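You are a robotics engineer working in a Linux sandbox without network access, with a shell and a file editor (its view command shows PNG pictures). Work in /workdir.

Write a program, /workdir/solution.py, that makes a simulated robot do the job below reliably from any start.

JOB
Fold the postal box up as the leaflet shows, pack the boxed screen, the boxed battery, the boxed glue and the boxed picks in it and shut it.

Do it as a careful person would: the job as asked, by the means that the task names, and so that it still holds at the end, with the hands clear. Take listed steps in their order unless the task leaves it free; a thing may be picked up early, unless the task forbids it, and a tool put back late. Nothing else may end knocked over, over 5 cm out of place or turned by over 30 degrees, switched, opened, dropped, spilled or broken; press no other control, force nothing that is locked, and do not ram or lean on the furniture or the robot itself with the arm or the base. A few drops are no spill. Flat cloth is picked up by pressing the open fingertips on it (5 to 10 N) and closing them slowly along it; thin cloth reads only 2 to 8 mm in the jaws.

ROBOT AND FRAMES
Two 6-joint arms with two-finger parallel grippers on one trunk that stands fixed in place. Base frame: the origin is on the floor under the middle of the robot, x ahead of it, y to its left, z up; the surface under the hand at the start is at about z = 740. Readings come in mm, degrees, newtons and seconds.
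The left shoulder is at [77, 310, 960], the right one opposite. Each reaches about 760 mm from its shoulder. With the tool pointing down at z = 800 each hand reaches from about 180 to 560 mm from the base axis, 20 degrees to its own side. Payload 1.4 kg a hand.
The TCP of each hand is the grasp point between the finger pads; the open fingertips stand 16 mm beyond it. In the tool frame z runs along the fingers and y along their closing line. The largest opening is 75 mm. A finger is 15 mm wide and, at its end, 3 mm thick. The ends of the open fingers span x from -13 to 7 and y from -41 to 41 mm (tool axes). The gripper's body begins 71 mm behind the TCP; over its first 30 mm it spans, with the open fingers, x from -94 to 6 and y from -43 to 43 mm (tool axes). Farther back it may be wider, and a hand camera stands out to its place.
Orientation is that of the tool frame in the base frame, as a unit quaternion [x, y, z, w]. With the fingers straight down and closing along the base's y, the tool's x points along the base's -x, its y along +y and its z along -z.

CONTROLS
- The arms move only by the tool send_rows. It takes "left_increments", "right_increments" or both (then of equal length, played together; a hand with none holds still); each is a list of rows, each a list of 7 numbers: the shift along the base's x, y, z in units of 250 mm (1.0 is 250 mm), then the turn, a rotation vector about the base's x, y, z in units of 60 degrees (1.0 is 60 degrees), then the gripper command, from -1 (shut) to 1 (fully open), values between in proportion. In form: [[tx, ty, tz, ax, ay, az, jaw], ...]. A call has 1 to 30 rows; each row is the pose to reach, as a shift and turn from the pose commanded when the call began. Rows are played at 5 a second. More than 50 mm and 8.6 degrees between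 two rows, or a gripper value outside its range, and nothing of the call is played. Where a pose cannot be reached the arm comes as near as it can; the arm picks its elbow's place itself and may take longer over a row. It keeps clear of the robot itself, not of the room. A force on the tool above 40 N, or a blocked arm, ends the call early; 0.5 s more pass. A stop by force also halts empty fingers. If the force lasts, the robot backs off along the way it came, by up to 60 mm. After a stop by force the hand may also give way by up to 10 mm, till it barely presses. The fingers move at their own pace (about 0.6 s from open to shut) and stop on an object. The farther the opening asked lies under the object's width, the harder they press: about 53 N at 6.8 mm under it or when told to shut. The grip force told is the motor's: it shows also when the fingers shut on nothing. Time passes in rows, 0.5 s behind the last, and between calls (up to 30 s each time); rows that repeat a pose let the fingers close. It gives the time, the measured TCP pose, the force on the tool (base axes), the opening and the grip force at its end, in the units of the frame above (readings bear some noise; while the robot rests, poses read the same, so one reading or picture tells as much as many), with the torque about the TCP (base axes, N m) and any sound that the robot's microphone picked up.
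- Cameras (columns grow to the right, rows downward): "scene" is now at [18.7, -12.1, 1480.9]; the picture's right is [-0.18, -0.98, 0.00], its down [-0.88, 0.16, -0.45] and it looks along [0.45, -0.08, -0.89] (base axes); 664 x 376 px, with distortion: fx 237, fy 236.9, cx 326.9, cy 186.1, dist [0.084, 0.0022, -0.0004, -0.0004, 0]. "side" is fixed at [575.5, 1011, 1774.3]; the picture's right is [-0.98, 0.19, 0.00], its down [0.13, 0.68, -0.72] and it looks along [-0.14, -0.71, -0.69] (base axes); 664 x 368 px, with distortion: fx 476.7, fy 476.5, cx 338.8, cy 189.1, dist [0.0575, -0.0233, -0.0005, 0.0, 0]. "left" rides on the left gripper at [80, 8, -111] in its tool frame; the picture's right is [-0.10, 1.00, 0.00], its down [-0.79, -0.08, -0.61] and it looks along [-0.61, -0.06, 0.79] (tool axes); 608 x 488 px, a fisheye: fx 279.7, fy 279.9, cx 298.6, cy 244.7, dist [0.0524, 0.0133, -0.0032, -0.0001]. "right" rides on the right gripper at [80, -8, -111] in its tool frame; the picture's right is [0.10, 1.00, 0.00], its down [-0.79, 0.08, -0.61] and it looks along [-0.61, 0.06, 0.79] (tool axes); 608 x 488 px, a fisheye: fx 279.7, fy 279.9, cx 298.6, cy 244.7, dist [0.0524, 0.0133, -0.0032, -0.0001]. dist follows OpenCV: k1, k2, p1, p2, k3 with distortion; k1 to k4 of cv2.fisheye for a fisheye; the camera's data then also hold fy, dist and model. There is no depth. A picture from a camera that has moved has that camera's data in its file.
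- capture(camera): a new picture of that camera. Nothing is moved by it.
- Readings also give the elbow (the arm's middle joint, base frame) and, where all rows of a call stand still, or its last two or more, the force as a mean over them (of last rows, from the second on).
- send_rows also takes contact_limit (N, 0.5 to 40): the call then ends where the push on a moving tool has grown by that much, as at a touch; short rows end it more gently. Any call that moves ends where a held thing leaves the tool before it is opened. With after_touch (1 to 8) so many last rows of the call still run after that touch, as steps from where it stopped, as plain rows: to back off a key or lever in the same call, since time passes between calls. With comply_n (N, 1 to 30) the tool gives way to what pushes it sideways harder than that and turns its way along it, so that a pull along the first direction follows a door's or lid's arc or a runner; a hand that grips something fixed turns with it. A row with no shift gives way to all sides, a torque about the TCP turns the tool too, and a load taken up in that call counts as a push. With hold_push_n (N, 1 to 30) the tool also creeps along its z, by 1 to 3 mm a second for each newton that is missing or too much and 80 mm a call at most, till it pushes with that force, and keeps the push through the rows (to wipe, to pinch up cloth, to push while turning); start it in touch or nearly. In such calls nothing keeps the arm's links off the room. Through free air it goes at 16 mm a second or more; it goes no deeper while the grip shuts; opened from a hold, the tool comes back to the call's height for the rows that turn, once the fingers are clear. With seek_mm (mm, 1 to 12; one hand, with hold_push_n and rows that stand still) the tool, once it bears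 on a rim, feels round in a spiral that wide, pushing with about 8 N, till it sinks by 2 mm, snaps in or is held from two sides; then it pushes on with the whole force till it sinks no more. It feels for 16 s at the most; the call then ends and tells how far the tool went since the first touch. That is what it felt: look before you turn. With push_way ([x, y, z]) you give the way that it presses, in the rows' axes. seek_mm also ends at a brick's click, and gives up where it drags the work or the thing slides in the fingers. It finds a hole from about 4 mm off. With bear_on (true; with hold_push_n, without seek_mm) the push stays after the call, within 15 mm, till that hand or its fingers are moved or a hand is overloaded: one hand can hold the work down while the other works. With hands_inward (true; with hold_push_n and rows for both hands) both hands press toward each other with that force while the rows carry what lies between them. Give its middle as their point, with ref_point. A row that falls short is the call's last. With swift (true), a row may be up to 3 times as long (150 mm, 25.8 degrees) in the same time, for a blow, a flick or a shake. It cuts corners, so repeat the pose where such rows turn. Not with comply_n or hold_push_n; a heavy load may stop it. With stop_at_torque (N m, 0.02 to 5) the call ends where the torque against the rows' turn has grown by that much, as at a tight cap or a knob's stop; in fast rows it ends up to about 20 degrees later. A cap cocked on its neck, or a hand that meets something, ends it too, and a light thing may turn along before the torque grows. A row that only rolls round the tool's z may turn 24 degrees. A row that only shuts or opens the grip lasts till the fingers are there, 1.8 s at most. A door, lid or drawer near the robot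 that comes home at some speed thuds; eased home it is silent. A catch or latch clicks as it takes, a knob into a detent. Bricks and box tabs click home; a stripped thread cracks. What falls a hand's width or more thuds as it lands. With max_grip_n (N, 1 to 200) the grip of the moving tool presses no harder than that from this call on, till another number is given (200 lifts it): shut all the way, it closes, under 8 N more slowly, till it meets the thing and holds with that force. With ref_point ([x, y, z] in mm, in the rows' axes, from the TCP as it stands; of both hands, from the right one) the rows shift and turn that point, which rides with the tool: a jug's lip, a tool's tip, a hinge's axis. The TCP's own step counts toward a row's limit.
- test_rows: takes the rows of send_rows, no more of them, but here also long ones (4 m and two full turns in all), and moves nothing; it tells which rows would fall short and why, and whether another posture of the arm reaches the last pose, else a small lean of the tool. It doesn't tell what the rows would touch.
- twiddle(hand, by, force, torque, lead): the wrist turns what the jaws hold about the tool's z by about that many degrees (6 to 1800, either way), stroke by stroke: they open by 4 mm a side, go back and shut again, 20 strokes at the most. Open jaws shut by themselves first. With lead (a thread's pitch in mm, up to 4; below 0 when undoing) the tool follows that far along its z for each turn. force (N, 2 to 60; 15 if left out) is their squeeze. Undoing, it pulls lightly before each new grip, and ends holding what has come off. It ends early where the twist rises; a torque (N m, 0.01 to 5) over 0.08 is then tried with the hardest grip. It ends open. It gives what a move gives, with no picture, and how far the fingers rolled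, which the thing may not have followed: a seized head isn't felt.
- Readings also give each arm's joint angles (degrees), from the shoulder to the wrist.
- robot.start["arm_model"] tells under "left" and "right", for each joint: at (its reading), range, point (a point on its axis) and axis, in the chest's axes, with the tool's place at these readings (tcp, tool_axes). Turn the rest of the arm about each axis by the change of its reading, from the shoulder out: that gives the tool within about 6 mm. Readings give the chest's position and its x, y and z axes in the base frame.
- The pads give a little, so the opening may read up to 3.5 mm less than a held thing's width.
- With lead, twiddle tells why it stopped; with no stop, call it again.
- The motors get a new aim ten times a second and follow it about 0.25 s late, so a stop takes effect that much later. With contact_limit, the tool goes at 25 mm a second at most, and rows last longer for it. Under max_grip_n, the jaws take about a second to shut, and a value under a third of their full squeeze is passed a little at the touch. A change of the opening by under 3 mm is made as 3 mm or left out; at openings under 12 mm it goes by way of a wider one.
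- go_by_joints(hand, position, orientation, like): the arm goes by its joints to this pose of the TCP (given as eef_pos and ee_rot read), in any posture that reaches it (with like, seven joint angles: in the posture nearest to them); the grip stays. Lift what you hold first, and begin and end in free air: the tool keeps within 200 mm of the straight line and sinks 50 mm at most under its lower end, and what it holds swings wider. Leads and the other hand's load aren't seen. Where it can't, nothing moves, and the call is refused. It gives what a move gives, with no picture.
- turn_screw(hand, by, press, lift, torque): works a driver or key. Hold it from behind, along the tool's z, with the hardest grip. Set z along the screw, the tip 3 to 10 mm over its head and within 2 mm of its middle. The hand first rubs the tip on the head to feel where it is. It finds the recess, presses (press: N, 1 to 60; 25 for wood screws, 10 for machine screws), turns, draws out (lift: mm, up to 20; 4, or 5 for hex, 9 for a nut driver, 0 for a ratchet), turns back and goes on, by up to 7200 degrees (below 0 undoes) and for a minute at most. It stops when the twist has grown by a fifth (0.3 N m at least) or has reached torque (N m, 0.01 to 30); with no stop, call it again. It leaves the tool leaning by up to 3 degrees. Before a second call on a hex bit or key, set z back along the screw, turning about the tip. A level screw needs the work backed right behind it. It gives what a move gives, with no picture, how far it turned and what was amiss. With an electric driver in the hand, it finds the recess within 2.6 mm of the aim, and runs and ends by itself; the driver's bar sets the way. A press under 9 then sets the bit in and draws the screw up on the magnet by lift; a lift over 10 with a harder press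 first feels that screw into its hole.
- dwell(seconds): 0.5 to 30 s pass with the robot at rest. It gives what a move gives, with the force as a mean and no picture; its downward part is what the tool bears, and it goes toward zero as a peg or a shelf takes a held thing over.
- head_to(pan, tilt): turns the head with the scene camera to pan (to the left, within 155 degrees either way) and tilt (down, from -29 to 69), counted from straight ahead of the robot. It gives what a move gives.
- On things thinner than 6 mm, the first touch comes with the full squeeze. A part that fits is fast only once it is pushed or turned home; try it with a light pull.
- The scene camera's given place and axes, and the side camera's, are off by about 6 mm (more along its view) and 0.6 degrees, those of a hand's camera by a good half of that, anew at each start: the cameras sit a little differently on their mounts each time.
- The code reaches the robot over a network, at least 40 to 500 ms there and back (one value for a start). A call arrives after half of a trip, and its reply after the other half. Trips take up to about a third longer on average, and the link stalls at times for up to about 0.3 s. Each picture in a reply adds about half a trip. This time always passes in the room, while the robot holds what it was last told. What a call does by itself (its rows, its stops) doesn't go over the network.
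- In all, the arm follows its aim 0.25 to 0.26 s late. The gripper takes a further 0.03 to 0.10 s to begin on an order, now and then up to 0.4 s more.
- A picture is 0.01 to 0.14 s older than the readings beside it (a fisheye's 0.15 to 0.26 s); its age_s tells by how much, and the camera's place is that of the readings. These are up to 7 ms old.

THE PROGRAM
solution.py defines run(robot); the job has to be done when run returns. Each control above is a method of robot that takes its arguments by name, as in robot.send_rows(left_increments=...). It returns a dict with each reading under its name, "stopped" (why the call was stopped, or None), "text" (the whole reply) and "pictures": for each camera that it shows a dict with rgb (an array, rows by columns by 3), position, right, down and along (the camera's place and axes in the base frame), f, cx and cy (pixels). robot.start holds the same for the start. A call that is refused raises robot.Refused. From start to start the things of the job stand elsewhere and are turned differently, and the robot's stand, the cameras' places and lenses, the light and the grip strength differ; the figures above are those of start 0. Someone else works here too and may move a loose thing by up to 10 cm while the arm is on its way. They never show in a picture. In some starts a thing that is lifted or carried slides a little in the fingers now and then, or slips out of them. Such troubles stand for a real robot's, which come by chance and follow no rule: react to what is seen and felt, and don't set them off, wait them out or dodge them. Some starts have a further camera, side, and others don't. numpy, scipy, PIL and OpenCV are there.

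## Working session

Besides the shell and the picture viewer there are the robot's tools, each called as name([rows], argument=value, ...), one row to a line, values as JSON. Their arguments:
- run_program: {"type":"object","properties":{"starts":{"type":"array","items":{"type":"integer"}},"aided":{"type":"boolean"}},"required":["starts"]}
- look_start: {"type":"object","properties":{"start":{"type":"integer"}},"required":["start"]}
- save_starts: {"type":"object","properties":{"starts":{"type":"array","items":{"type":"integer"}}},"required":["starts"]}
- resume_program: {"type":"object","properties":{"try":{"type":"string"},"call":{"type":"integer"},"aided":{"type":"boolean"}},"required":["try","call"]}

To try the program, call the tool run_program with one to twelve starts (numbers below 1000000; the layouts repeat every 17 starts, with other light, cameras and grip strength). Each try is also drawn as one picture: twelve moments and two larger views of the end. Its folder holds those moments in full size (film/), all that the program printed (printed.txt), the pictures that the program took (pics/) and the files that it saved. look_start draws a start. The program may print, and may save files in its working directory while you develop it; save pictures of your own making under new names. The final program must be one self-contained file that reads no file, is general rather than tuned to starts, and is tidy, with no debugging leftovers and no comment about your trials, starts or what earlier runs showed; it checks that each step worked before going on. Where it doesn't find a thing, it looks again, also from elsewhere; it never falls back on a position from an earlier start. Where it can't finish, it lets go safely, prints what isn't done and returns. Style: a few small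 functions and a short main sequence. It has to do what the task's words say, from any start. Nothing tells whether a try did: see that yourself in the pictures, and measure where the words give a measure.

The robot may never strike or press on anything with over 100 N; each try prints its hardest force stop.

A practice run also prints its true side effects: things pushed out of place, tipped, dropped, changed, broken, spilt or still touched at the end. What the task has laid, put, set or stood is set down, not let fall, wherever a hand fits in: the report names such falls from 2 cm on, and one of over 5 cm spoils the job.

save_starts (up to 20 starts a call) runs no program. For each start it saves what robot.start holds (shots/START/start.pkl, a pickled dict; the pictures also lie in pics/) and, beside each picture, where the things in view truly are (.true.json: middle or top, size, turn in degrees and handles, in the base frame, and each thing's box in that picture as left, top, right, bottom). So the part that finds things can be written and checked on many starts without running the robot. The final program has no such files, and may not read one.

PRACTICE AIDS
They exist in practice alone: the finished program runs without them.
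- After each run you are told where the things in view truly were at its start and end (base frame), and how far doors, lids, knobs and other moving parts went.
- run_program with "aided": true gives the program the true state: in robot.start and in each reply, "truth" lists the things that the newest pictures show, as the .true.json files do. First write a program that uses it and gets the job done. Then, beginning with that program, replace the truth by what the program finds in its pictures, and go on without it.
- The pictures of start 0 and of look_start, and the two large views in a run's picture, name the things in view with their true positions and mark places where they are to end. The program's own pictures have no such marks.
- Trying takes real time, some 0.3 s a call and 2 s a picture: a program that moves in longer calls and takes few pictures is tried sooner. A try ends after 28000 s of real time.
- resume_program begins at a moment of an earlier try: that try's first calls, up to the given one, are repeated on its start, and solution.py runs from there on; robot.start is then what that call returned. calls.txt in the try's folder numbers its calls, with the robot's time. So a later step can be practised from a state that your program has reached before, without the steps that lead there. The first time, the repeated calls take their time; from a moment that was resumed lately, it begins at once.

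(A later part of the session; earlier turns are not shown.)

```bash
cd /workdir/dev && ls ../runs | grep 094; ls ../runs/094_start86; ls ../runs/094_start86/pics | sed -n 1,200p | tr '\n' ' '; cat vw.py
```

```text
094_start80
094_start85
094_start86
094_start87
094_start88
094_start89
094_start92
094_start93
094_start94
094_start95
094_start97
094_start98
calls.txt
ck_0.pkl
ck_1.pkl
ck_2.pkl
ck_3.pkl
ck_4.pkl
ck_5.pkl
ck_99.pkl
film
film.png
log.txt
pics
printed.txt
solution.py
views.pkl
000_left.json 000_left.png 000_right.json 000_right.png 000_scene.json 000_scene.png 000_side.json 000_side.png 003_scene.json 003_scene.png 005_left.json 005_left.png 008_left.json 008_left.png 010_left.json 010_left.png 013_left.json 013_left.png 015_left.json 015_left.png 018_left.json 018_left.png 020_left.json 020_left.png 023_left.json 023_left.png 027_right.json 027_right.png 030_right.json 030_right.png 032_right.json 032_right.png 035_right.json 035_right.png 037_right.json 037_right.png 040_right.json 040_right.png 042_right.json 042_right.png 045_right.json 045_right.png 048_scene.json 048_scene.png 051_left.json 051_left.png 053_right.json 053_right.png 056_right.json 056_right.png 067_right.json 067_right.png 071_left.json 071_left.png 081_left.json 081_left.png 095_left.json 095_left.png 107_left.json 107_left.png 110_left.json 110_left.png 125_left.json 125_left.png 139_left.json 139_left.png 142_left.json 142_left.png 154_left.json 154_left.png 156_left.json 156_left.png 170_left.json 170_left.png 184_left.json 184_left.png 187_left.json 187_left.png 209_left.json 209_left.png 213_right.json 213_right.png 235_right.json 235_right.png 238_left.json 238_left.png 251_left.json 251_left.png 267_left.json 267_left.png 269_left.json 269_left.png 290_scene.json 290_scene.png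 292_left.json 292_left.png 308_scene.json 308_scene.png 310_left.json 310_left.png 329_scene.json 329_scene.png 331_left.json 331_left.png 342_left.json 342_left.png 344_left.json 344_left.png 360_scene.json 360_scene.png 362_left.json 362_left.png 373_left.json 373_left.png 375_left.json 375_left.png 391_scene.json 391_scene.png 393_left.json 393_left.png 408_scene.json 408_scene.png 410_left.json 410_left.png 419_left.json 419_left.png 421_left.json 421_left.png #!/usr/bin/env python3
"""vw.py run cols scale [crop x0,y0,x1,y1|-] n1 n2 ... : pictures by call number (ranges a-b)"""
import sys, pickle, cv2, numpy as np, os, glob
run = sys.argv[1]
if run == '.': run = os.path.basename(max(glob.glob('/workdir/runs/*'), key=os.path.getmtime))
cols, sc, crop = int(sys.argv[2]), float(sys.argv[3]), sys.argv[4]
V = pickle.load(open(f'/workdir/runs/{run}/views.pkl', 'rb')); ims = []
for a in sys.argv[5:]:
    only = None
    if a[0] in 'slr': only, a = a[0], a[1:]
    lo, hi = (list(map(int, a.split('-'))) * 2)[:2]
    for e in V:
        if lo <= e['n'] <= hi and (not only or (e['hand'] or 's')[0] == only):
            im = cv2.imdecode(np.frombuffer(e['png'], np.uint8), 1)[:, :, ::-1]
            if crop != '-': x0, y0, x1, y1 = map(int, crop.split(',')); im = im[y0:y1, x0:x1]
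            s = sc
            if crop == '-' and not e['hand']: im = im[40:290, 180:490]; s = sc * 1.95
            im = cv2.resize(np.ascontiguousarray(im), None, fx=s, fy=s, interpolation=cv2.INTER_CUBIC if s > 1 else cv2.INTER_AREA)
            cv2.putText(im, f"{e['n']} {e['hand'] or ''}", (4, 16), 0, 0.55, (0, 0, 255), 2); ims.append(im)
H = max(i.shape[0] for i in ims); W = max(i.shape[1] for i in ims)
m = np.zeros((H*((len(ims)+cols-1)//cols), W*cols, 3), np.uint8)
for k, i in enumerate(ims): m[(k//cols)*H:(k//cols)*H+i.shape[0], (k%cols)*W:(k%cols)*W+i.shape[1]] = i
cv2.imwrite('/tmp/a.png', m); print(len(ims), m.shape)
```

```bash
cd /workdir/dev && cat p_arm.py p_main.py d_dev.py
```

```text
# ---------------------------------------------------------------- the arms

TIP = vec(0, 0, 16)
WRIST = vec(-44, 0, -166.3)
NEAREST = vec(229, -np.inf, -np.inf)


class Halt(Exception):
    """The job can't go on."""


class Slipped(Halt):
    """What the hand held is gone."""


class Arm:
    """One arm. Its poses are those of the fingertips, with the arm's estimated errors taken out."""
    # joint zeros (6), give under the arm's weight (4), camera shift (3) and turn (3), base shift (3) and tilt (2)
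    PRIOR = np.r_[np.zeros(6), 0.05, 0.05, 0.5, 0.58, np.zeros(10), -1]
    SPREAD = np.r_[[2.0] * 6, 0.02, 0.02, 0.15, 0.15, [3.0] * 3, [0.35] * 3, [6.0] * 3, 1, 1]
    STIFFNESS = vec(200, 320, 250, 15, 15, 10)

    def __init__(self, start, hand):
        self.hand, self.side = hand, 1 if hand == 'left' else -1
        self.chain = Chain(start, hand)
        self.errors = self.PRIOR.copy()
        self.opening, self.white, self.end = 75.0, None, None
        self.read(start)
        self.aim, self.adrift = self.motors, False

    def read(self, reply):
        h = self.hand
        self.motors = np.array(reply[h + '_eef_pos']), Rotation.from_quat(reply[h + '_ee_rot']).as_matrix()
        self.joints = np.array(reply[h + '_joint angles'])[Chain.JOINTS]
        self.force = np.array(reply[h + '_contact_force'])
        self.width = reply[h + '_width']

    def weight_torques(self, q):
        p, R, points, axes = self.chain.forward(q)
        wrist = p + R @ WRIST
        masses = [(1, (points[1] + points[2]) / 2, 1.4), (2, (points[2] + points[3]) / 2, 1.0),
                  (3, (points[3] + wrist) / 2, 0.45), (4, wrist + 20 * R[:, 2], 0.4), (5, wrist + 80 * R[:, 2], 0.7)]
        lever = [sum(m * (c - points[j]) for k, c, m in masses if k >= j) for j in range(6)]
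        return (np.cross(lever, -0.00981 * Z) * axes).sum(1)

    def joint_errors(self, q, errors):
        return errors[:6] + np.r_[0, errors[6:10], 0] * self.weight_torques(q)

    def mounting(self, errors):
        """How the arm's base truly stands: a turn and a shift."""
        T, base = rot([errors[19], errors[20], 0]), self.chain.points[0]
        return T, base - T @ base + errors[16:19]

    def true_pose(self, motors, q, errors=None):
        errors = self.errors if errors is None else errors
        p0, R0 = self.chain.forward(q)[:2]
        p1, R1 = self.chain.forward(q + self.joint_errors(q, errors))[:2]
        R, (T, t) = R1 @ R0.T @ motors[1], self.mounting(errors)
        return T @ (motors[0] + p1 - p0 + R @ TIP) + t, T @ R

    @property
    def pose(self):
        return self.true_pose(self.motors, self.joints)

    @property
    def goal(self):
        """The pose last asked for."""
        q = self.chain.inverse(*self.aim)
        return self.true_pose(self.aim, self.joints if q is None else q)

    def joints_for(self, p, R):
        T, t = self.mounting(self.errors)
        q = self.chain.inverse(T.T @ (p - R @ TIP - t), T.T @ R)
        return None if q is None else q - self.joint_errors(q, self.errors)

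    def margin(self, p, R):
        """Degrees that the pose leaves to the nearest joint limit or a straight elbow; negative if out of reach."""
        q, (low, high) = self.joints_for(p, R), self.chain.limits.T
        return -99.0 if q is None else min(*(q - low), *(high - q), 0.35 * (q[2] - 22))

    def bearing(self, p):
        return angle(*(p - self.chain.points[0])[1::-1])

    def eased(self, p, R):
        """The turn R, leaned away from the arm's base as little as it takes to leave the joints some room."""
        axis = unit(np.cross(p - self.chain.points[0], Z))
        return max((rot(axis * lean) @ R for lean in range(0, 58, 3)), key=lambda Q: min(self.margin(p, Q), 7))

    def motor_pose(self, p, R):
        if self.margin(p, R) < 0.3:
            raise Halt(f'the {self.hand} hand cannot reach {np.round(p)}')
        p, R = self.chain.forward(self.joints_for(p, R))[:2]
        return np.maximum(p, NEAREST), R

    def pressing(self, p, R, force, at=None):
        """The pose to ask for so that the soft joints press with a force at a pose."""
        at = p if at is None else at
        q = self.chain.inverse(*self.motor_pose(p, R))
        points, axes = self.chain.forward(q)[2:]
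        give = np.degrees(1 / self.STIFFNESS) + np.r_[0, self.errors[6:10], 0]
        q = q + give * (np.cross((at - points) / 1000, force) * axes).sum(1)
        return self.true_pose(self.chain.forward(q)[:2], q)

    def rows(self, poses):
        rows, (p0, R0) = [], self.aim
        for p, R, opening in poses:
            p, R = self.motor_pose(p, R)
            rows.append(np.r_[(p - p0) / 250, rotvec(R @ R0.T) / 60, np.clip(opening / 37.5 - 1, -1, 1)].tolist())
        return rows


def blend(a, b, t):
    return a[0] + (b[0] - a[0]) * t, rot(rotvec(b[1] @ a[1].T) * t) @ a[1]


def spaced(ways, step):
    """The arms' ways in even steps that keep pace with each other."""
    tracks = {arm: [] for arm in ways}
    at = {arm: (*arm.goal, arm.opening) for arm in ways}
    for k in range(max(map(len, ways.values()))):
        to = {arm: (*way[min(k, len(way) - 1)], at[arm][2]) for arm, way in ways.items()}
        turns = {a: np.linalg.norm(rotvec(to[a][1] @ at[a][1].T)) for a in ways}
        n = max(max(np.linalg.norm(to[a][0] - at[a][0]) / step, turns[a] / min(7.5, step)) for a in ways)
        for t in np.linspace(0, 1, max(1, int(np.ceil(n))) + 1)[1:]:
            for arm in ways:
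                tracks[arm].append((*blend(at[arm], to[arm], t), at[arm][2] + (to[arm][2] - at[arm][2]) * t))
        at = to
    return tracks


class Rig:
    """Both arms and the cameras."""

    def __init__(self, robot):
        self.robot = robot
        self.left, self.right = self.arms = [Arm(robot.start, h) for h in HANDS]
        self.scene_errors, self.table_edge, self.clicks = np.zeros(6), None, 0

    def call(self, control, **arguments):
        try:
            return getattr(self.robot, control)(**arguments)
        except self.robot.Refused as refusal:
            raise Halt(refusal) from None

    def take(self, reply):
        self.clicks += str(reply.get('heard')).count('click')
        for arm in self.arms:
            arm.read(reply)
        return reply

    def move(self, ways, step=35.0, rest=0, carrying=False, **options):
        """Lead each arm in ways through its list of (place, turn[, opening]); return why it stopped early, if so.

        Card that slides out of the fingers stops a call too; unless something is carried, the rest is then played.
        """
        while True:
            goals = {arm: [arm.goal] for arm in self.arms}
            tracks = {arm: t + t[-1:] * rest for arm, t in spaced(ways, step).items()}
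            total = len(tracks[next(iter(ways))])
            size = int(np.ceil(total / np.ceil(total / 30)))
            for k in range(0, total, size):
                stopped = self.play({arm: t[k:k + size] for arm, t in tracks.items()}, options)
                if stopped:
                    break
            if not stopped or carrying or 'left the tool' not in stopped:
                return stopped
            row = min(k + int(re.search(r'\d+', stopped)[0]), total - 1)
            ways, rest = goals | {arm: t[row:] for arm, t in tracks.items()}, 0

    def follow(self, ways, **options):
        """A move that has to go through."""
        stopped = self.move(ways, **options)
        if stopped:
            raise (Slipped if 'left the tool' in stopped else Halt)(stopped)

    def travel(self, arm, to, height=110, exact=True, **options):
        """Up from where the hand is, across and down to a pose; the hand turns the way its joints allow."""
        ends = [(vec(p[0], p[1], max(p[2], TABLE + height)), R) for p, R in (arm.pose, to[:2])]
        first, last = ((p, arm.eased(p, R)) for p, R in ends)
        q = [arm.chain.inverse(*arm.motor_pose(*pose)) for pose in (first, last)]
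        between = [(blend(first, last, t)[0], arm.chain.forward(q[0] + (q[1] - q[0]) * t)[1]) for t in (1 / 3, 2 / 3)]
        across = [(p, arm.eased(p, R)) for p, R in between] if np.abs(q[1] - q[0]).max() > 50 else []
        way = [(*first, arm.opening), *across, (*last, *to[2:])]
        self.follow({arm: way + [to] * exact}, **options)

    def play(self, tracks, options):
        rows = {arm.hand + '_increments': arm.rows(t) for arm, t in tracks.items()}
        reply = self.take(self.call('send_rows', **rows, **options))
        short = any('out of reach' in key for key in reply)
        for arm in self.arms:
            if arm in tracks:
                arm.opening = tracks[arm][-1][2]
            if reply['stopped'] or short:
                arm.aim, arm.adrift = arm.motors, True
            elif arm in tracks:
                arm.aim = arm.motor_pose(*tracks[arm][-1][:2])
        if short:
            raise Halt('an arm is in the way of the robot itself')
        return reply['stopped']

    def anchor(self, arm):
        """After a stop the pose that the robot holds as commanded is only roughly known: set it anew, in free air."""
        if arm.adrift:
            (p, R), like = arm.aim, np.insert(arm.joints, 2, 0)
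            self.take(self.call('go_by_joints', hand=arm.hand, position=p.tolist(), like=like.tolist(),
                                orientation=Rotation.from_matrix(R).as_quat().tolist()))
            arm.adrift = False

    def look(self, arm=None):
        name = arm.hand if arm else 'scene'
        return View(self.call('capture', camera=name)['pictures'][name], self, arm)


# ---------------------------------------------------------------- the cameras

class View:
    """A picture with its camera's place."""

    def __init__(self, picture, rig, arm):
        self.data, self.rgb, self.arm = picture, picture['rgb'], arm
        self.given = np.array(picture['position']), np.array([picture[k] for k in ('right', 'down', 'along')]).T
        if arm:
            self.motors, self.joints, self.width = arm.motors, arm.joints, arm.width
        self.place, self.axes = self.camera(arm.errors if arm else rig.scene_errors)

    def camera(self, errors):
        place, axes = self.given
        if not self.arm:
            return place + errors[:3], rot(errors[3:]) @ axes
        p0, R0 = self.motors
        p, R = self.arm.true_pose(self.motors, self.joints, errors)
        return p + R @ (R0.T @ (place - p0) - TIP + errors[10:13]), R @ rot(errors[13:16]) @ R0.T @ axes

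    def project(self, points, camera=None):
        place, axes = camera or (self.place, self.axes)
        x, y, z = np.moveaxis((points - place) @ axes, -1, 0)
        c, k = self.data, self.data['dist']
        if c['model'] == 'fisheye':
            r = np.hypot(x, y) + 1e-9
            t = np.arctan2(r, z)
            s = t * np.polyval([k[3], k[2], k[1], k[0], 1], t * t) / r
            u, v = x * s, y * s
        else:
            x, y = x / z, y / z
            r2 = x * x + y * y
            s = np.polyval([k[4], k[1], k[0], 1], r2)
            u = x * s + 2 * k[2] * x * y + k[3] * (r2 + 2 * x * x)
            v = y * s + 2 * k[3] * x * y + k[2] * (r2 + 2 * y * y)
        return np.stack([c['cx'] + c['f'] * u, c['cy'] + c['fy'] * v], -1)

    def blue(self):
        """The blue channel, in which card stands out most, with the robot's dark hands blanked out."""
        rgb = self.rgb.astype(np.float32)
        blue = cv2.GaussianBlur(rgb[..., 2], (0, 0), 0.7)
        light = cv2.GaussianBlur(rgb.max(2), (0, 0), 1.5)
        dark = (light < 0.42 * np.percentile(light, 90)).astype(np.uint8)
        dark = cv2.morphologyEx(dark, cv2.MORPH_OPEN, np.ones((7, 7)))
        blue[cv2.dilate(dark, np.ones((9, 9))) > 0] = np.nan
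        return blue

    def sample(self, image, points):
        uv = self.project(points).astype(np.float32)
        return cv2.remap(image, uv[..., 0], uv[..., 1], cv2.INTER_LINEAR)

    def from_above(self, x, y, z):
        """The picture laid onto a level grid."""
        return self.sample(self.rgb, grid(x, y, z)).astype(np.float32)


# ---------------------------------------------------------------- the job

def plan(folder, packer):
    """The steps in their order: what each is, how to tell that it is done, how to try it, and what to do before."""
    given, centre = functools.partial, packer.centre

    def nothing():
        return False

    def fold(name):
        reach = FOLDS[name].length - FOLDS[name].at[0]
        distance = clear_of_edge(folder.rig.table_edge, reach) if 'near' in name else HOME
        return f'fold the {name}', given(folder.is_folded, name), given(folder.fold, name), given(centre, distance)

    def turn(ear):
        return f'turn the {ear}s in', given(folder.ears_are_in, ear), given(folder.turn_ears, ear), centre

    def pack(item):
        return f'pack the boxed {item.name}', given(packer.is_packed, item), given(packer.pack, item), nothing

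    return [('slide the box within reach', lambda: not centre(), nothing, nothing),
            fold('far side'), fold('near side'), turn('front ear'), turn('back ear'),
            ('raise the front wall', folder.front_is_up, folder.raise_front, centre),
            ('lock the front wall', folder.front_is_locked, folder.lock_front, centre),
            ('raise the back wall', folder.back_is_up, folder.raise_back, centre),
            ('lay the lid back', lambda: folder.lid_slope() < 18, folder.lay_back, nothing),
            fold('far wing'), fold('near wing'), fold('flap'),
            ('lift the lid', folder.back_is_up, folder.raise_back, centre),
            *map(pack, ITEMS),
            ('shut the lid', packer.is_shut, folder.shut, nothing)]


def perform(folder, done, attempt, prepare, tries=6):
    """Try a step until it is seen to be done."""
    trouble = 'it does not come out right'
    for folder.tries in range(tries + 1):
        try:
            if done() or prepare() and done():
                return
            if folder.tries < tries:
                attempt()
        except Halt as halt:
            trouble = halt
            log('HALT', halt, [f'{f.name}:{f.lineno}' for f in traceback.extract_tb(halt.__traceback__)[1:5]])
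            folder.back_off()
            folder.find()
    raise Halt(trouble)


def run(robot):
    rig = Rig(robot)
    try:
        folder = Folder(rig, find_blank(rig))
    except Halt as trouble:
        print(f'Stopped: {trouble}. Not done: folding, packing and shutting the box.')
        return
    steps = plan(folder, Packer(folder))
    try:
        while steps:
            perform(folder, *steps[0][1:])
            del steps[0]
    except Exception as trouble:
        print(f'Stopped: {trouble}. Not done:', '; '.join(name for name, *_ in steps))
    folder.back_off()


# ================================================================ development harness
import sys, pickle, base64, traceback, time
np.set_printoptions(precision=1, suppress=True, linewidth=220)
SHORT = {'back wall': 'B', 'lid': 'L', 'right lid wing': 'Wr', 'left lid wing': 'Wl', 'right back ear': 'EBr', 'left back ear': 'EBl', 'lid flap': 'FL',
         'right side': 'Sr', 'left side': 'Sl', 'front wall': 'F', 'right front ear': 'EFr', 'left front ear': 'EFl', 'wall top': 'T', 'inner wall': 'I'}

class Tap:
    """Counts and logs the calls."""
    def __init__(self, robot, n=0):
        self.r, self.n, self.start, self.Refused = robot, n, robot.start, robot.Refused
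        self.views = []; self.truth = None; self.last = robot.start
    def __getattr__(self, name):
        def call(**kw):
            rep = getattr(self.r, name)(**kw); self.n += 1
            if name == 'capture': self.truth = rep.get('truth')
            elif name != 'test_rows':
                self.last = rep
                if rep.get('stopped'): print(f'   [{self.n}] stopped:', rep['stopped'][:40] if 'as was asked' in rep['stopped'] else rep['stopped'][:250])
                for k in rep:
                    if k not in self.start and not k.startswith('stop') and k not in ('truth', 'taken') and 'joints allow' not in k and 'mean force' not in k: print(f'   [{self.n}]', k, str(rep[k])[:250])
            return rep
        return call

def truth_line(truth):
    if not truth: return ''
    a = {SHORT[t['name'][11:]]: t['now'] for t in truth if 'now' in t}
    b = [f"box {t['centre']} {t['yaw']:.0f} t{t['tilt']:.0f}" for t in truth if t['name'] == 'postal box']
    return ' '.join(b) + ' ' + ' '.join(f'{k}={a[k]:.0f}' for k in sorted(a) if abs(a[k]) > 0.6)

_look = Rig.look
def look(self, arm=None):
    v = _look(self, arm)
    if isinstance(self.robot, Tap):
        ok, buf = cv2.imencode('.png', v.rgb)
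        self.robot.views.append(dict(n=self.robot.n, hand=arm.hand if arm else None, png=buf.tobytes(), data={k: x for k, x in v.data.items() if k != 'rgb'},
                                 place=v.place, axes=v.axes, truth=self.robot.truth, read=self.robot.last and {k: x for k, x in self.robot.last.items() if k not in ('pictures', 'truth', 'text')},
                                 errors=[a.errors for a in self.arms] + [self.scene_errors]))
    return v
Rig.look = look

def snap(rig, tag, *arms, side=False):
    """Pictures for the log, with the truth."""
    seen = {}
    if side:
        try: rig.robot.capture(camera='side'); seen.update({t['name']: t for t in rig.robot.truth or []})
        except rig.robot.Refused: pass
    for a in arms or [None]:
        rig.look(a); seen.update({t['name']: t for t in rig.robot.truth or []})
    print(f'[{rig.robot.n}] {tag}:', truth_line(list(seen.values())))
    return seen

def mark(rig, name, state, text=''):
    robot = rig.robot; rig.robot = None
    open(f'ck_{name}.pkl', 'wb').write(pickle.dumps((robot.n, freeze(state))))
    rig.robot = robot
    print(f'[{robot.n}] == {name} {text}', flush=True)

def freeze(o, memo=None):
    memo = {} if memo is None else memo
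    if id(o) in memo: return memo[id(o)]
    if type(o).__name__ in ('Rig', 'Arm', 'Chain', 'Folder', 'Box', 'Packer'):
        d = memo[id(o)] = {'__cls__': type(o).__name__}
        d.update({k: freeze(v, memo) for k, v in o.__dict__.items()}); return d
    if type(o).__name__ == 'View': return None
    if type(o).__name__ == 'Step': return {'__step__': tuple(o)}
    if type(o).__name__ == 'Item': return '@' + o.name
    if isinstance(o, (list, tuple)): return type(o)(freeze(v, memo) for v in o)
    if isinstance(o, dict): return {freeze(k): freeze(v, memo) for k, v in o.items()}
    return o

def thaw(o, memo=None):
    memo = {} if memo is None else memo
    if id(o) in memo: return memo[id(o)]
    if isinstance(o, dict) and '__step__' in o: return Step(*o['__step__'])
    if isinstance(o, dict) and '__cls__' in o:
        x = memo[id(o)] = object.__new__(globals()[o['__cls__']])
        x.__dict__.update({k: thaw(v, memo) for k, v in o.items() if k != '__cls__'}); return x
    if isinstance(o, str) and o[:1] == '@': return next(i for i in ITEMS if i.name == o[1:])
    if isinstance(o, (list, tuple)): return type(o)(thaw(v, memo) for v in o)
    if isinstance(o, dict): return {thaw(k): thaw(v, memo) for k, v in o.items()}
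    return o

def run(robot):
    old = sys.stdout; sys.stdout = open('log.txt', 'w')
    n, state = (0, None) if not CHECKPOINT else pickle.loads(base64.b64decode(CHECKPOINT))
    tap = Tap(robot, n)
    try:
        main(tap, thaw(state))
    except Exception:
        traceback.print_exc(file=sys.stdout)
    finally:
        sys.stdout.close(); sys.stdout = old
        pickle.dump(tap.views, open('views.pkl', 'wb'))

def _box(lo, hi, n=(5, 5, 3)):
    return np.stack(np.meshgrid(*[np.linspace(a, b, k) for a, b, k in zip(lo, hi, n)]), -1).reshape(-1, 3)
def hand_cloud(opening):
    f = [(x, s * (opening / 2 + t), -d) for d, t, x0 in ((0, 1.5, -5), (20, 6, -22), (40, 16, -39), (62, 28, -57)) for x in (x0, (x0 + 6) / 2, 6) for s in (-1, 1)]
    f = np.array(f, float); f[:, 1] = f[:, 1].clip(-55, 55)
    return np.vstack([f, _box((-94, -50, -117), (6, 50, -87), (7, 7, 3)), _box((-79, -35, -215), (-9, 35, -117), (4, 4, 6)), _box((68, -22, -148), (105, 22, -112), (3, 3, 3)), _box((6, -8, -130), (70, 8, -115), (4, 2, 2))])
def arm_cloud(arm, p, R, opening):
    """p, R: motor TCP pose."""
    q = arm.chain.inverse(p, R)
    if q is None: return p[None], -99
    pts = arm.chain.forward(q)[2]
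    fore = pts[2] + np.linspace(0.3, 1, 6)[:, None] * (pts[3] - pts[2])
    fore = (fore[:, None] + 35 * np.vstack([np.eye(3), -np.eye(3)])).reshape(-1, 3)
    return np.vstack([hand_cloud(opening) @ R.T + p + R @ TIP, fore]), np.minimum(q - arm.chain.limits[:, 0], arm.chain.limits[:, 1] - q).min()
_play = Rig.play
def play(self, tracks, options):
    from scipy.spatial import cKDTree
    worst = [999, 999, 999]
    n = len(next(iter(tracks.values())))
    for k in sorted({*range(0, n, 2), n - 1}):
        cl = []
        for a in self.arms:
            c, m = arm_cloud(a, *(a.motor_pose(*tracks[a][k][:2]) if a in tracks else a.aim), a.opening); cl.append(c)
            if a in tracks:
                d = np.maximum(c - [150, 999, 855], [0, -999, 770] - c).clip(0)
                worst[1], worst[2] = min(worst[1], np.linalg.norm(d, axis=1).min()), min(worst[2], m)
        worst[0] = min(worst[0], cKDTree(cl[0]).query(cl[1])[0].min())
    if worst[0] < 35 or worst[1] < 20 or worst[2] < 2.5: print(f'   [{self.robot.n + 1}] TIGHT hands {worst[0]:.0f} platform {worst[1]:.0f} joints {worst[2]:.0f}')
    return _play(self, tracks, options)
Rig.play = play


def local_names(box):
    n, f = ('r', 'l') if box.side > 0 else ('l', 'r')
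    d = {'B': 'back', 'L': 'lid', 'FL': 'flap', 'F': 'front', 'T': 'top', 'I': 'inner'}
    for k, name in (('S', 'side'), ('EF', 'front ear'), ('EB', 'back ear'), ('W', 'wing')):
        d[k + n], d[k + f] = 'near ' + name, 'far ' + name
    return d
def true_angles(box, truth):
    names = local_names(box)
    return {names[SHORT[t['name'][11:]]]: t['now'] for t in truth or [] if 'now' in t}
def abbr(n): return ''.join(w[0] for w in n.split()).upper() if ' ' in n else n
def true_box(truth):
    return ' '.join(f"{t['centre'][0]:.0f},{t['centre'][1]:.0f},{t['centre'][2]:.0f} {t['yaw']:.0f} t{t['tilt']:.0f}" for t in truth or [] if t['name'] == 'postal box')
def report(job, view, box, share, choices=()):
    t = true_angles(box, job.rig.robot.truth)
    job.rig.robot.views[-1].update(prior=freeze(job.box), choices=choices, white=getattr(view.arm, 'white', None))
    asked = {n for c in choices for n in c[0]}
    print(f'[{job.rig.robot.n}] look {view.arm.hand[0] if view.arm else 'S'} {box.origin[:2]} {box.turn:.1f} q{share:.2f} | {true_box(job.rig.robot.truth)} |',
          ' '.join(f"{abbr(n)} {a:.0f}/{t[n]:.0f}" if n in t else f'{abbr(n)} {a:.0f}' for n, a in box.angles.items() if n in asked or abs(a - t.get(n, a)) > 7))
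NOTES = True
def note(job, arm, text, cams=None):
    t = {}; last = job.rig.robot.last
    if not NOTES: return log(f'  . [{job.rig.robot.n}] {text}: tip {job.tip(arm)} F {job.box.axes.T @ arm.force} w {arm.width:.1f}')
    for a in cams or [arm]:
        job.rig.look(a); t.update(true_angles(job.box, job.rig.robot.truth))
    print(f'[{job.rig.robot.n}] {text}: tip {job.tip(arm)} F {job.box.axes.T @ arm.force} w {arm.width:.1f} g {last[arm.hand + "_finger_force"]:.0f} | {true_box(job.rig.robot.truth)} |',
          ' '.join(f'{abbr(n)} {a:.0f}' for n, a in t.items() if abs(a) > 0.6))

def log(*a): print(*a, flush=True)
def report_item(packer, tag, item, miss, spot):
    t = [t for t in packer.rig.robot.truth or [] if t['name'] == 'boxed ' + item.name]
    if spot is None and tag == 'scan': return
    print(f'[{packer.rig.robot.n}] {tag} {item.name} miss {miss:.1f} {spot} |', t and f"{t[0]['centre']} {wrap(2 * (t[0]['yaw'] + 90)) / 2} t{t[0]['tilt']}")
```

```bash
cd /workdir/dev && python3 vw.py 094_start86 3 0.9 - 223 225 245 247 264 284
```

```text
6 (878, 1641, 3)
```

View /tmp/a.png

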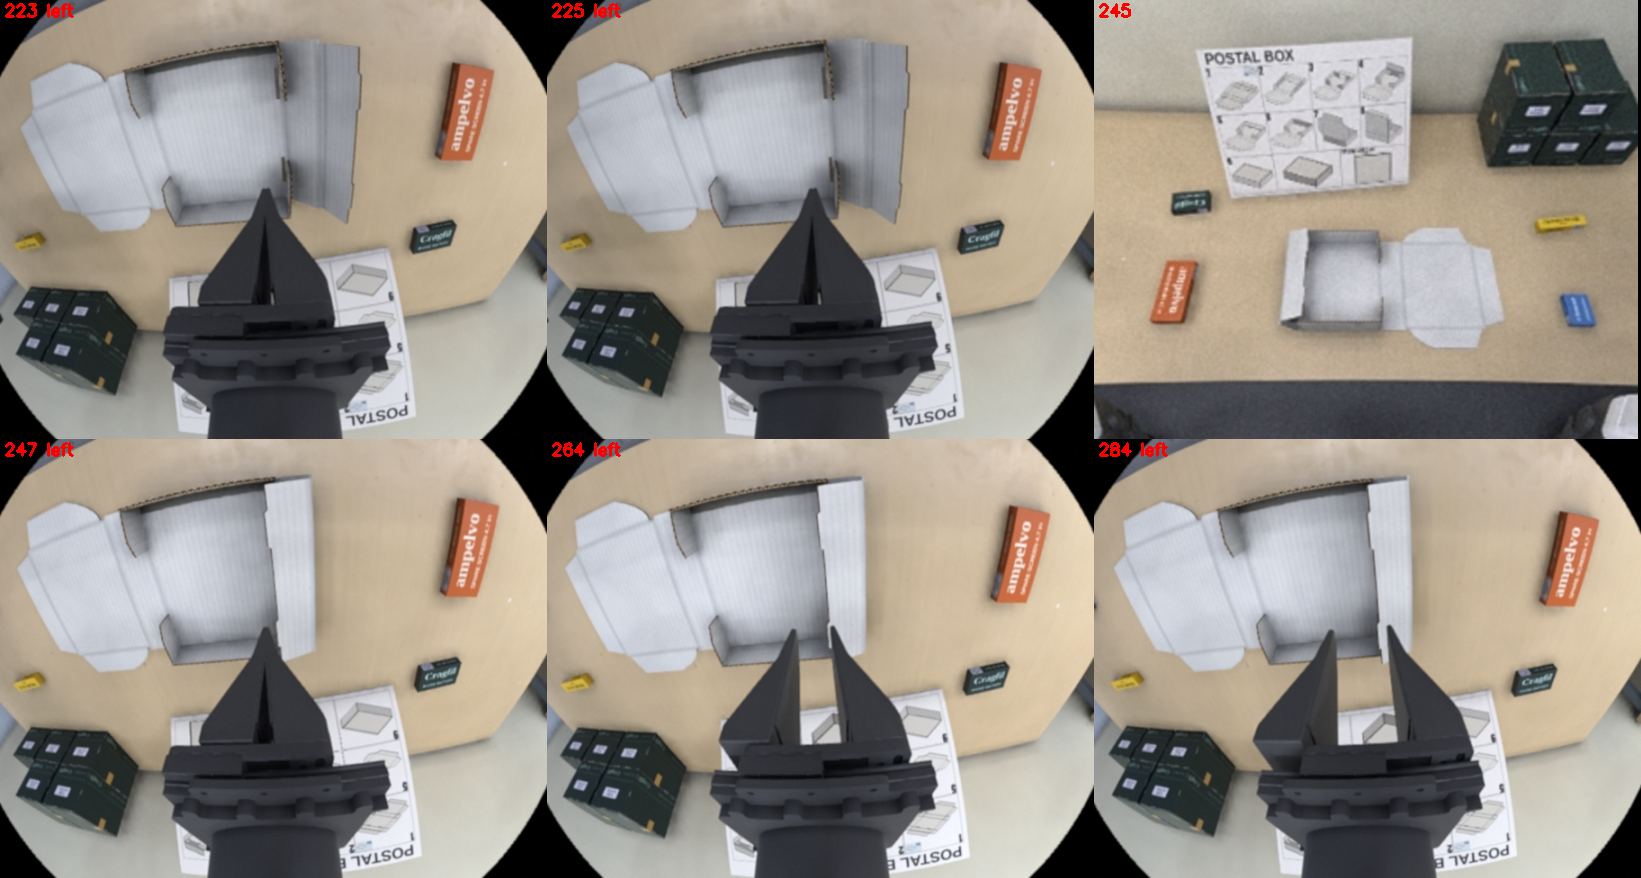

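```bash
cd /workdir/runs && for r in 079 082 084 086 094; do for d in ${r}_start*; do echo -n "$d: "; grep -a -E "down (80|120|150)|squeezed|pushed: tip \[-1[0-9]\.. -7|ridge" $d/log.txt | sed -E 's/.*\] (down [0-9]+|squeezed [0-9]+|pushed|ridge): tip \[ *([-0-9.]+) +([-0-9.]+) +([-0-9.]+) *\] F.* w ([0-9.]+).*/\1(\3,\4,w\5)/' | head -8| tr '\n' ' '; echo; done; done | cut -c1-230
```

```text
079_start38: down 80(-75.9,39.3,w42.0) down 120(-75.1,27.5,w32.5) down 150(-70.1,27.5,w23.1) squeezed 30(-75.6,13.4,w8.8) pushed(-79.2,5.9,w9.1) ridge(-76.5,45.8,w0.0) 
079_start40: down 80(-78.7,37.,w42.6) down 120(-74.7,28.8,w32.5) down 150(-72.1,26.8,w22.9) squeezed 30(-77.4,12.6,w8.7) ridge(-77.8,44.5,w0.0) 
079_start42: down 80(-76.5,38.1,w41.9) down 120(-75.,28.4,w31.6) down 150(-71.6,27.,w22.2) squeezed 30(-76.3,13.,w8.8) pushed(-78.9,8.,w9.2) ridge(-76.5,46.1,w0.0) 
079_start43: down 80(-76.5,41.5,w42.8) down 120(-74.4,29.4,w32.6) down 150(-69.5,28.4,w22.4) squeezed 30(-74.6,12.1,w8.8) pushed(-77.5,5.6,w9.1) ridge(-75.6,46.,w0.3) 
079_start46: down 80(-75.5,41.1,w42.7) down 120(-76.2,27.8,w32.2) down 150(-70.4,27.2,w22.5) squeezed 30(-75.3,13.6,w9.0) pushed(-78.8,8.2,w9.2) ridge(-76.7,46.,w0.0) 
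079_start47: down 80(-78.7,37.8,w42.0) down 120(-75.9,28.9,w31.9) down 150(-73.1,26.3,w22.4) squeezed 30(-78.1,11.9,w8.7) squeezed 42(-77.9,11.2,w8.7) squeezed 50(-77.8,10.3,w8.7) ridge(-76.9,45.5,w0.0) 
079_start48: down 80(-77.,38.8,w42.8) down 120(-76.1,27.8,w32.4) down 150(-72.7,26.,w21.6) squeezed 30(-76.5,13.8,w11.2) ridge(-76.6,45.9,w0.0) 
079_start49: down 80(-76.,40.3,w42.6) down 120(-74.3,28.6,w31.9) down 150(-70.9,27.9,w22.6) squeezed 30(-76.2,12.8,w8.5) pushed(-78.1,9.3,w8.7) squeezed 42(-76.,12.5,w8.5) pushed(-78.4,5.8,w8.8) ridge(-75.9,46.,w0.0) 
079_start50: down 80(-76.2,41.5,w42.7) down 120(-76.1,29.4,w32.6) down 150(-70.7,28.4,w22.0) squeezed 30(-75.6,13.1,w8.8) pushed(-77.8,8.1,w9.2) ridge(-76.8,45.3,w0.4) 
079_start51: down 80(-76.8,39.2,w41.8) down 120(-75.9,26.9,w31.8) down 150(-71.9,26.4,w22.2) squeezed 30(-77.1,12.8,w8.9) pushed(-79.6,8.,w9.2) ridge(-77.3,45.4,w0.4) 
079_start52: down 80(-77.4,39.8,w42.1) down 120(-75.,27.8,w32.1) down 150(-71.7,26.7,w22.4) squeezed 30(-77.3,13.7,w8.6) pushed(-79.9,6.5,w8.9) ridge(-76.5,45.8,w0.3) 
079_start53: down 80(-77.2,39.4,w42.0) down 120(-74.1,28.3,w31.5) down 150(-72.5,26.6,w22.2) squeezed 30(-76.9,12.,w9.0) pushed(-79.7,8.1,w8.7) squeezed 42(-77.,11.1,w8.7) pushed(-79.8,6.,w9.0) ridge(-75.9,44.8,w0.0) 
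082_start43: down 80(-75.4,41.8,w42.6) down 120(-74.,29.5,w31.8) down 150(-69.1,28.4,w22.7) squeezed 30(-74.6,12.5,w8.8) pushed(-76.8,6.1,w9.1) ridge(-76.2,46.2,w0.1) 
082_start54: down 80(-76.,40.8,w41.9) down 120(-75.7,28.5,w31.5) down 150(-71.2,27.3,w22.8) squeezed 30(-76.6,12.5,w9.0) pushed(-79.3,8.8,w9.0) squeezed 42(-76.6,11.3,w8.5) pushed(-79.3,7.3,w8.5) squeezed 50(-76.6,11.2,w8.5) 
082_start55: down 80(-76.,39.,w42.3) down 120(-74.,30.3,w31.9) down 150(-70.6,28.7,w22.0) squeezed 30(-75.,11.1,w8.7) pushed(-78.7,7.8,w8.7) squeezed 42(-75.3,10.4,w8.7) pushed(-79.,4.7,w9.0) ridge(-77.9,45.2,w0.0) 
082_start56: down 80(-76.3,39.6,w42.2) down 120(-75.1,27.2,w31.6) down 150(-72.1,26.7,w22.8) squeezed 30(-77.1,13.2,w8.8) pushed(-79.5,5.7,w9.2) ridge(-77.9,46.,w0.0) 
082_start57: down 80(-76.8,39.3,w41.9) down 120(-73.2,28.8,w31.9) down 150(-70.5,26.9,w22.3) squeezed 30(-74.1,12.4,w11.2) pushed(-79.4,7.5,w9.0) ridge(-78.1,45.9,w0.0) 
082_start58: down 80(-79.1,36.,w42.5) down 120(-75.3,28.2,w32.2) down 150(-72.3,26.1,w23.2) squeezed 30(-77.9,12.4,w8.8) squeezed 42(-78.1,11.7,w8.6) ridge(-78.4,44.7,w0.0) 
082_start59: down 80(-76.9,38.6,w41.7) down 120(-75.3,29.6,w31.2) down 150(-71.2,27.8,w22.8) squeezed 30(-76.3,13.5,w8.7) pushed(-79.6,6.8,w9.0) ridge(-76.6,46.5,w0.0) 
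082_start60: down 80(-76.9,42.5,w42.7) down 120(-74.3,30.3,w32.0) down 150(-68.9,28.7,w22.4) squeezed 30(-73.6,12.4,w8.7) pushed(-76.4,7.3,w9.1) ridge(-75.9,45.7,w0.4) 
082_start61: down 80(-76.5,38.8,w42.6) down 120(-76.4,27.7,w32.5) down 150(-72.2,26.9,w22.1) squeezed 30(-77.2,12.5,w8.7) pushed(-79.5,6.7,w9.0) ridge(-76.4,45.,w0.0) 
082_start62: down 80(-77.,40.9,w42.8) down 120(-75.5,28.,w32.4) down 150(-71.,27.3,w21.6) squeezed 30(-75.4,13.2,w8.8) pushed(-79.,7.8,w9.0) ridge(-77.3,44.7,w0.0) 
082_start66: down 80(-76.3,40.1,w42.6) down 120(-74.2,28.2,w31.9) down 150(-71.8,25.8,w20.5) squeezed 30(-76.4,12.6,w8.7) pushed(-79.1,6.6,w9.1) ridge(-76.3,45.4,w0.0) 
082_start67: down 80(-75.6,42.3,w41.8) down 120(-74.6,29.8,w31.9) down 150(-70.6,28.6,w23.2) squeezed 30(-75.8,14.1,w8.7) pushed(-78.2,7.8,w9.0) ridge(-76.5,45.6,w0.0) 
084_start68: down 80(-77.1,40.5,w42.0) down 120(-74.4,29.4,w31.7) down 150(-70.8,26.8,w22.6) squeezed 30(-76.4,12.7,w8.6) pushed(-79.1,6.1,w9.1) ridge(-77.3,46.2,w0.0) 
084_start69: down 80(-75.5,39.4,w41.9) down 120(-75.,29.9,w31.6) down 150(-70.9,28.5,w22.9) squeezed 30(-73.9,15.,w12.7) pushed(-79.2,7.6,w9.3) ridge(-77.9,46.4,w0.3) 
084_start70: down 80(-76.7,41.2,w42.7) down 120(-75.4,29.2,w32.2) down 150(-71.5,27.5,w22.0) squeezed 30(-76.8,12.3,w8.8) pushed(-79.3,9.,w8.8) squeezed 42(-76.8,11.5,w8.8) squeezed 50(-76.4,11.2,w8.8) ridge(-76.3,44.9,w0.0) 
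084_start71: down 80(-75.5,40.7,w41.8) down 120(-75.,28.9,w31.7) down 150(-71.6,27.2,w23.0) squeezed 30(-76.4,12.8,w9.4) pushed(-78.9,9.4,w8.6) squeezed 42(-77.,12.,w8.6) pushed(-79.1,6.8,w9.0) ridge(-75.6,45.9,w0.0) 
084_start72: down 80(-76.,40.5,w42.5) down 120(-73.8,29.8,w32.2) down 150(-70.2,29.2,w22.0) squeezed 30(-75.1,12.1,w8.8) pushed(-77.8,7.7,w9.0) ridge(-78.,45.5,w0.0) 
084_start73: down 80(-77.6,37.5,w42.6) down 120(-74.9,28.2,w31.7) down 150(-70.9,26.6,w22.3) squeezed 30(-75.8,11.8,w8.8) pushed(-79.1,6.4,w9.0) ridge(-76.,45.2,w0.0) 
084_start74: down 80(-78.,37.8,w41.9) down 120(-74.7,28.9,w31.9) down 150(-72.,25.8,w22.5) squeezed 30(-77.1,12.,w8.8) squeezed 42(-77.2,11.1,w8.5) ridge(-77.,46.2,w0.0) 
084_start75: down 80(-76.,40.4,w42.0) down 120(-76.3,27.8,w31.9) down 150(-70.8,28.3,w22.7) squeezed 30(-75.6,14.,w9.0) pushed(-79.8,9.4,w9.0) ridge(-78.5,45.6,w0.0) 
084_start76: down 80(-76.4,40.3,w43.2) down 120(-76.2,29.1,w33.3) down 150(-71.3,28.6,w23.1) squeezed 30(-76.3,13.6,w8.7) pushed(-79.1,8.8,w9.0) ridge(-77.6,46.2,w0.0) 
084_start77: down 80(-75.5,41.8,w42.2) down 120(-75.,28.6,w31.9) down 150(-71.5,27.2,w21.7) squeezed 30(-75.6,13.1,w10.2) pushed(-78.5,8.3,w9.0) ridge(-75.5,46.3,w0.0) 
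084_start78: down 80(-76.2,39.2,w42.3) down 120(-75.5,26.7,w31.9) down 150(-70.9,26.1,w22.8) squeezed 30(-76.2,13.3,w8.7) pushed(-79.1,8.4,w9.2) ridge(-77.4,45.8,w0.0) 
084_start79: down 80(-76.,40.8,w42.6) down 120(-74.8,30.9,w32.5) down 150(-69.4,27.9,w23.6) squeezed 30(-74.3,12.3,w9.9) pushed(-77.4,8.9,w8.7) squeezed 42(-74.6,12.,w8.6) pushed(-78.1,7.4,w8.6) squeezed 50(-74.7,11.2,w8.6) 
086_start107: down 80(-76.6,37.2,w41.8) down 120(-74.3,27.2,w32.2) down 150(-71.8,25.2,w22.0) squeezed 30(-76.8,12.6,w8.7) pushed(-79.8,6.6,w9.0) ridge(-76.,44.6,w0.0) 
086_start108: down 80(-76.4,39.2,w42.2) down 120(-76.2,27.5,w32.6) down 150(-70.3,27.1,w23.0) squeezed 30(-74.3,12.7,w10.9) pushed(-79.5,8.9,w9.0) squeezed 42(-75.6,11.7,w8.6) pushed(-79.1,7.6,w8.6) ridge(-78.,45.9,w0.0) 
086_start113: down 80(-77.4,39.6,w42.6) down 120(-75.,29.5,w32.3) down 150(-70.2,28.5,w23.2) squeezed 30(-75.3,12.8,w8.7) pushed(-78.4,9.,w8.7) squeezed 42(-75.2,11.8,w8.7) pushed(-79.5,7.1,w8.7) ridge(-77.5,45.3,w0.0) 
086_start124: down 80(-76.6,39.6,w41.9) down 120(-75.2,28.7,w31.6) down 150(-70.8,26.7,w21.7) squeezed 30(-75.,12.2,w9.9) pushed(-78.1,7.6,w9.0) ridge(-77.1,45.2,w0.0) 
086_start80: 
086_start81: down 80(-76.,40.8,w42.1) down 120(-74.8,29.6,w32.1) down 150(-70.3,28.3,w23.1) squeezed 30(-73.7,13.4,w12.2) pushed(-77.9,8.2,w9.1) ridge(-77.6,45.9,w0.0) 
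086_start82: down 80(-77.,40.,w41.8) down 120(-77.1,28.7,w31.5) down 150(-72.,27.4,w22.6) squeezed 30(-76.9,14.3,w9.0) ridge(-77.8,45.4,w0.0) 
086_start83: down 80(-75.4,40.1,w42.7) down 120(-75.,28.4,w32.9) down 150(-70.8,26.2,w23.2) squeezed 30(-76.7,12.1,w8.6) pushed(-79.,8.8,w8.6) squeezed 42(-76.5,11.8,w8.6) pushed(-79.1,5.8,w8.8) ridge(-76.5,45.8,w0.0) 
086_start84: down 80(-76.,41.1,w41.9) down 120(-75.2,29.8,w31.7) down 150(-71.1,28.3,w22.6) squeezed 30(-76.5,14.1,w8.6) pushed(-79.3,8.6,w9.1) ridge(-77.1,45.7,w0.0) 
086_start90: down 80(-77.5,39.4,w42.4) down 120(-75.2,27.7,w32.2) down 150(-71.7,25.3,w22.6) squeezed 30(-77.1,12.7,w8.6) pushed(-79.7,5.9,w9.0) ridge(-77.3,44.2,w0.0) 
086_start91: down 80(-76.7,39.2,w42.2) down 120(-74.4,28.5,w32.0) down 150(-71.4,26.6,w22.2) squeezed 30(-76.2,12.5,w8.7) pushed(-79.5,8.8,w8.6) squeezed 42(-76.3,11.7,w8.6) pushed(-79.4,6.6,w8.8) ridge(-77.7,46.2,w0.0) 
086_start96: down 80(-76.6,40.1,w42.2) down 120(-74.7,30.,w32.0) down 150(-70.1,29.1,w22.8) squeezed 30(-74.6,13.,w11.0) pushed(-78.2,9.,w8.8) squeezed 42(-75.3,12.,w8.6) pushed(-78.9,7.7,w8.6) ridge(-77.3,45.6,w0.0) 
094_start80: down 80(-77.5,39.6,w42.0) down 120(-75.5,28.1,w31.9) down 150(-71.1,28.5,w23.1) squeezed 30(-75.9,13.3,w9.0) pushed(-79.6,5.,w9.1) ridge(-78.7,46.,w0.0) 
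094_start85: down 80(-78.,38.6,w42.7) down 120(-76.,27.8,w32.3) down 150(-71.3,26.7,w22.0) squeezed 30(-77.,12.1,w8.8) pushed(-79.9,8.7,w8.8) squeezed 42(-76.8,11.4,w8.6) ridge(-78.3,46.5,w0.0) 
094_start86: down 80(-76.3,39.4,w42.6) down 120(-74.6,27.2,w31.9) down 150(-72.2,26.4,w22.0) down 80(-82.3,35.,w41.8) down 120(-77.1,35.2,w40.6) down 150(-71.7,39.5,w40.3) down 80(-82.5,34.5,w42.6) down 120(-76.5,35.3,w41.5) 
094_start87: down 80(-77.,38.3,w42.0) down 120(-74.5,28.4,w31.7) down 150(-72.6,25.5,w20.6) squeezed 30(-76.9,11.9,w9.1) pushed(-79.8,8.9,w8.6) squeezed 42(-76.7,11.5,w8.6) squeezed 50(-76.7,11.2,w8.6) ridge(-75.7,45.2,w0.0) 
094_start88: down 80(-76.3,42.1,w42.2) down 120(-75.4,29.6,w32.3) down 150(-66.9,27.9,w22.4) squeezed 30(-71.2,11.5,w8.7) pushed(-74.3,7.1,w9.1) ridge(-76.,46.6,w0.0) 
094_start89: down 80(-76.7,41.2,w42.7) down 120(-74.8,29.3,w32.2) down 150(-70.7,27.9,w22.1) squeezed 30(-74.9,12.7,w8.8) pushed(-78.1,7.2,w9.1) ridge(-76.8,44.8,w0.0) 
094_start92: down 80(-77.9,37.9,w42.5) down 120(-75.5,30.5,w32.6) down 150(-72.1,27.8,w22.6) squeezed 30(-76.,13.3,w10.7) ridge(-77.4,45.,w0.0) 
094_start93: down 80(-76.2,41.6,w41.8) down 120(-76.6,28.6,w33.8) down 150(-71.2,27.,w22.9) squeezed 30(-76.5,11.9,w8.6) pushed(-79.4,8.3,w8.8) squeezed 42(-76.2,11.1,w8.6) pushed(-79.9,7.,w8.6) squeezed 50(-75.8,10.9,w8.6) 
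094_start94: down 80(-76.5,39.3,w42.0) down 120(-74.6,28.7,w32.1) down 150(-72.4,26.9,w21.6) squeezed 30(-77.3,11.9,w8.7) pushed(-79.3,6.7,w9.0) ridge(-75.8,44.4,w0.0) 
094_start95: down 80(-76.5,37.4,w42.3) down 120(-74.5,27.5,w31.8) down 150(-71.7,25.6,w22.4) squeezed 30(-77.6,12.1,w8.8) ridge(-73.,33.8,w0.0) 
094_start97: down 80(-77.,39.2,w42.5) down 120(-75.,27.7,w32.2) down 150(-71.,26.4,w21.8) squeezed 30(-75.8,11.8,w8.8) pushed(-79.1,4.8,w9.1) ridge(-78.,45.,w0.0) 
094_start98: down 80(-79.,36.1,w41.9) down 120(-75.7,26.7,w31.9) down 150(-73.8,24.6,w21.8) squeezed 30(-79.4,12.4,w8.8) ridge(-74.4,33.,w0.0) 
```

```bash
cd /workdir/runs/094_start86 && sed -n 268,285p calls.txt | cut -c1-260; cat printed.txt | head; cd /workdir/dev; cat build.py; cat full.py; cat e49.py; ls e*.py | tail -5
```

```text
268 798.9 s send_rows
269 803.0 s send_rows
270 806.1 s send_rows
271 808.2 s send_rows
272 811.0 s send_rows
273 812.4 s send_rows
274 816.1 s send_rows
275 818.8 s send_rows
276 819.9 s go_by_joints
277 823.6 s send_rows
278 824.6 s go_by_joints
279 829.4 s send_rows
280 830.9 s send_rows
281 832.4 s send_rows
282 832.7 s capture
283 837.6 s send_rows
284 838.0 s capture
285 842.7 s send_rows
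#!/usr/bin/env python3
"""build.py exp.py [run_dir checkpoint_name] -> ../solution.py"""
import sys, base64, pickle, os
os.chdir('/workdir/dev')
parts = [p for p in open('PARTS').read().split()]
src = ''.join(open(p).read() for p in parts) + open('d_dev.py').read() + '\n' + open(sys.argv[1]).read()
ck = ''
if len(sys.argv) > 2:
    raw = open(f'/workdir/runs/{sys.argv[2]}/ck_{sys.argv[3]}.pkl', 'rb').read()
    ck = base64.b64encode(raw).decode(); print('resume try', sys.argv[2], 'call', pickle.loads(raw)[0])
src += f'\nCHECKPOINT = {ck!r}\n'
compile(src, 'solution.py', 'exec')
open('/workdir/solution.py', 'w').write(src)
open('/workdir/dev/lib.py', 'w').write(''.join(open(p).read() for p in parts) + open('d_dev.py').read())
NOTES = False
def main(robot, state):
    if state:
        first, job, packer = state; rig = job.rig; rig.robot = robot
    else:
        rig = Rig(robot); first = -1
        job = Folder(rig, find_blank(rig)); packer = Packer(job)
    for k, (name, *step) in list(enumerate(plan(job, packer), -1))[first + 1:]:
        mark(rig, f'{k}' if k >= 0 else '99', (k, job, packer), name)
        if k == globals().get('UNTIL'): return
        perform(job, *step)
    job.back_off()
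    print('DONE', robot.last['t'])
NOTES = True
def main(robot, state):
    first, job, packer = state; rig = job.rig; rig.robot = robot; rig.take(robot.start)
    for arm in rig.arms:
        arm.aim, arm.adrift, arm.opening = arm.motors, True, arm.width; rig.anchor(arm)
    job.box.angles.update(back=88, lid=94, flap=85)
    perform(job, packer.is_shut, job.shut, lambda: False)
    job.back_off()
    print('DONE')
e47.py
e48.py
e49.py
ed.py
ends.py
```

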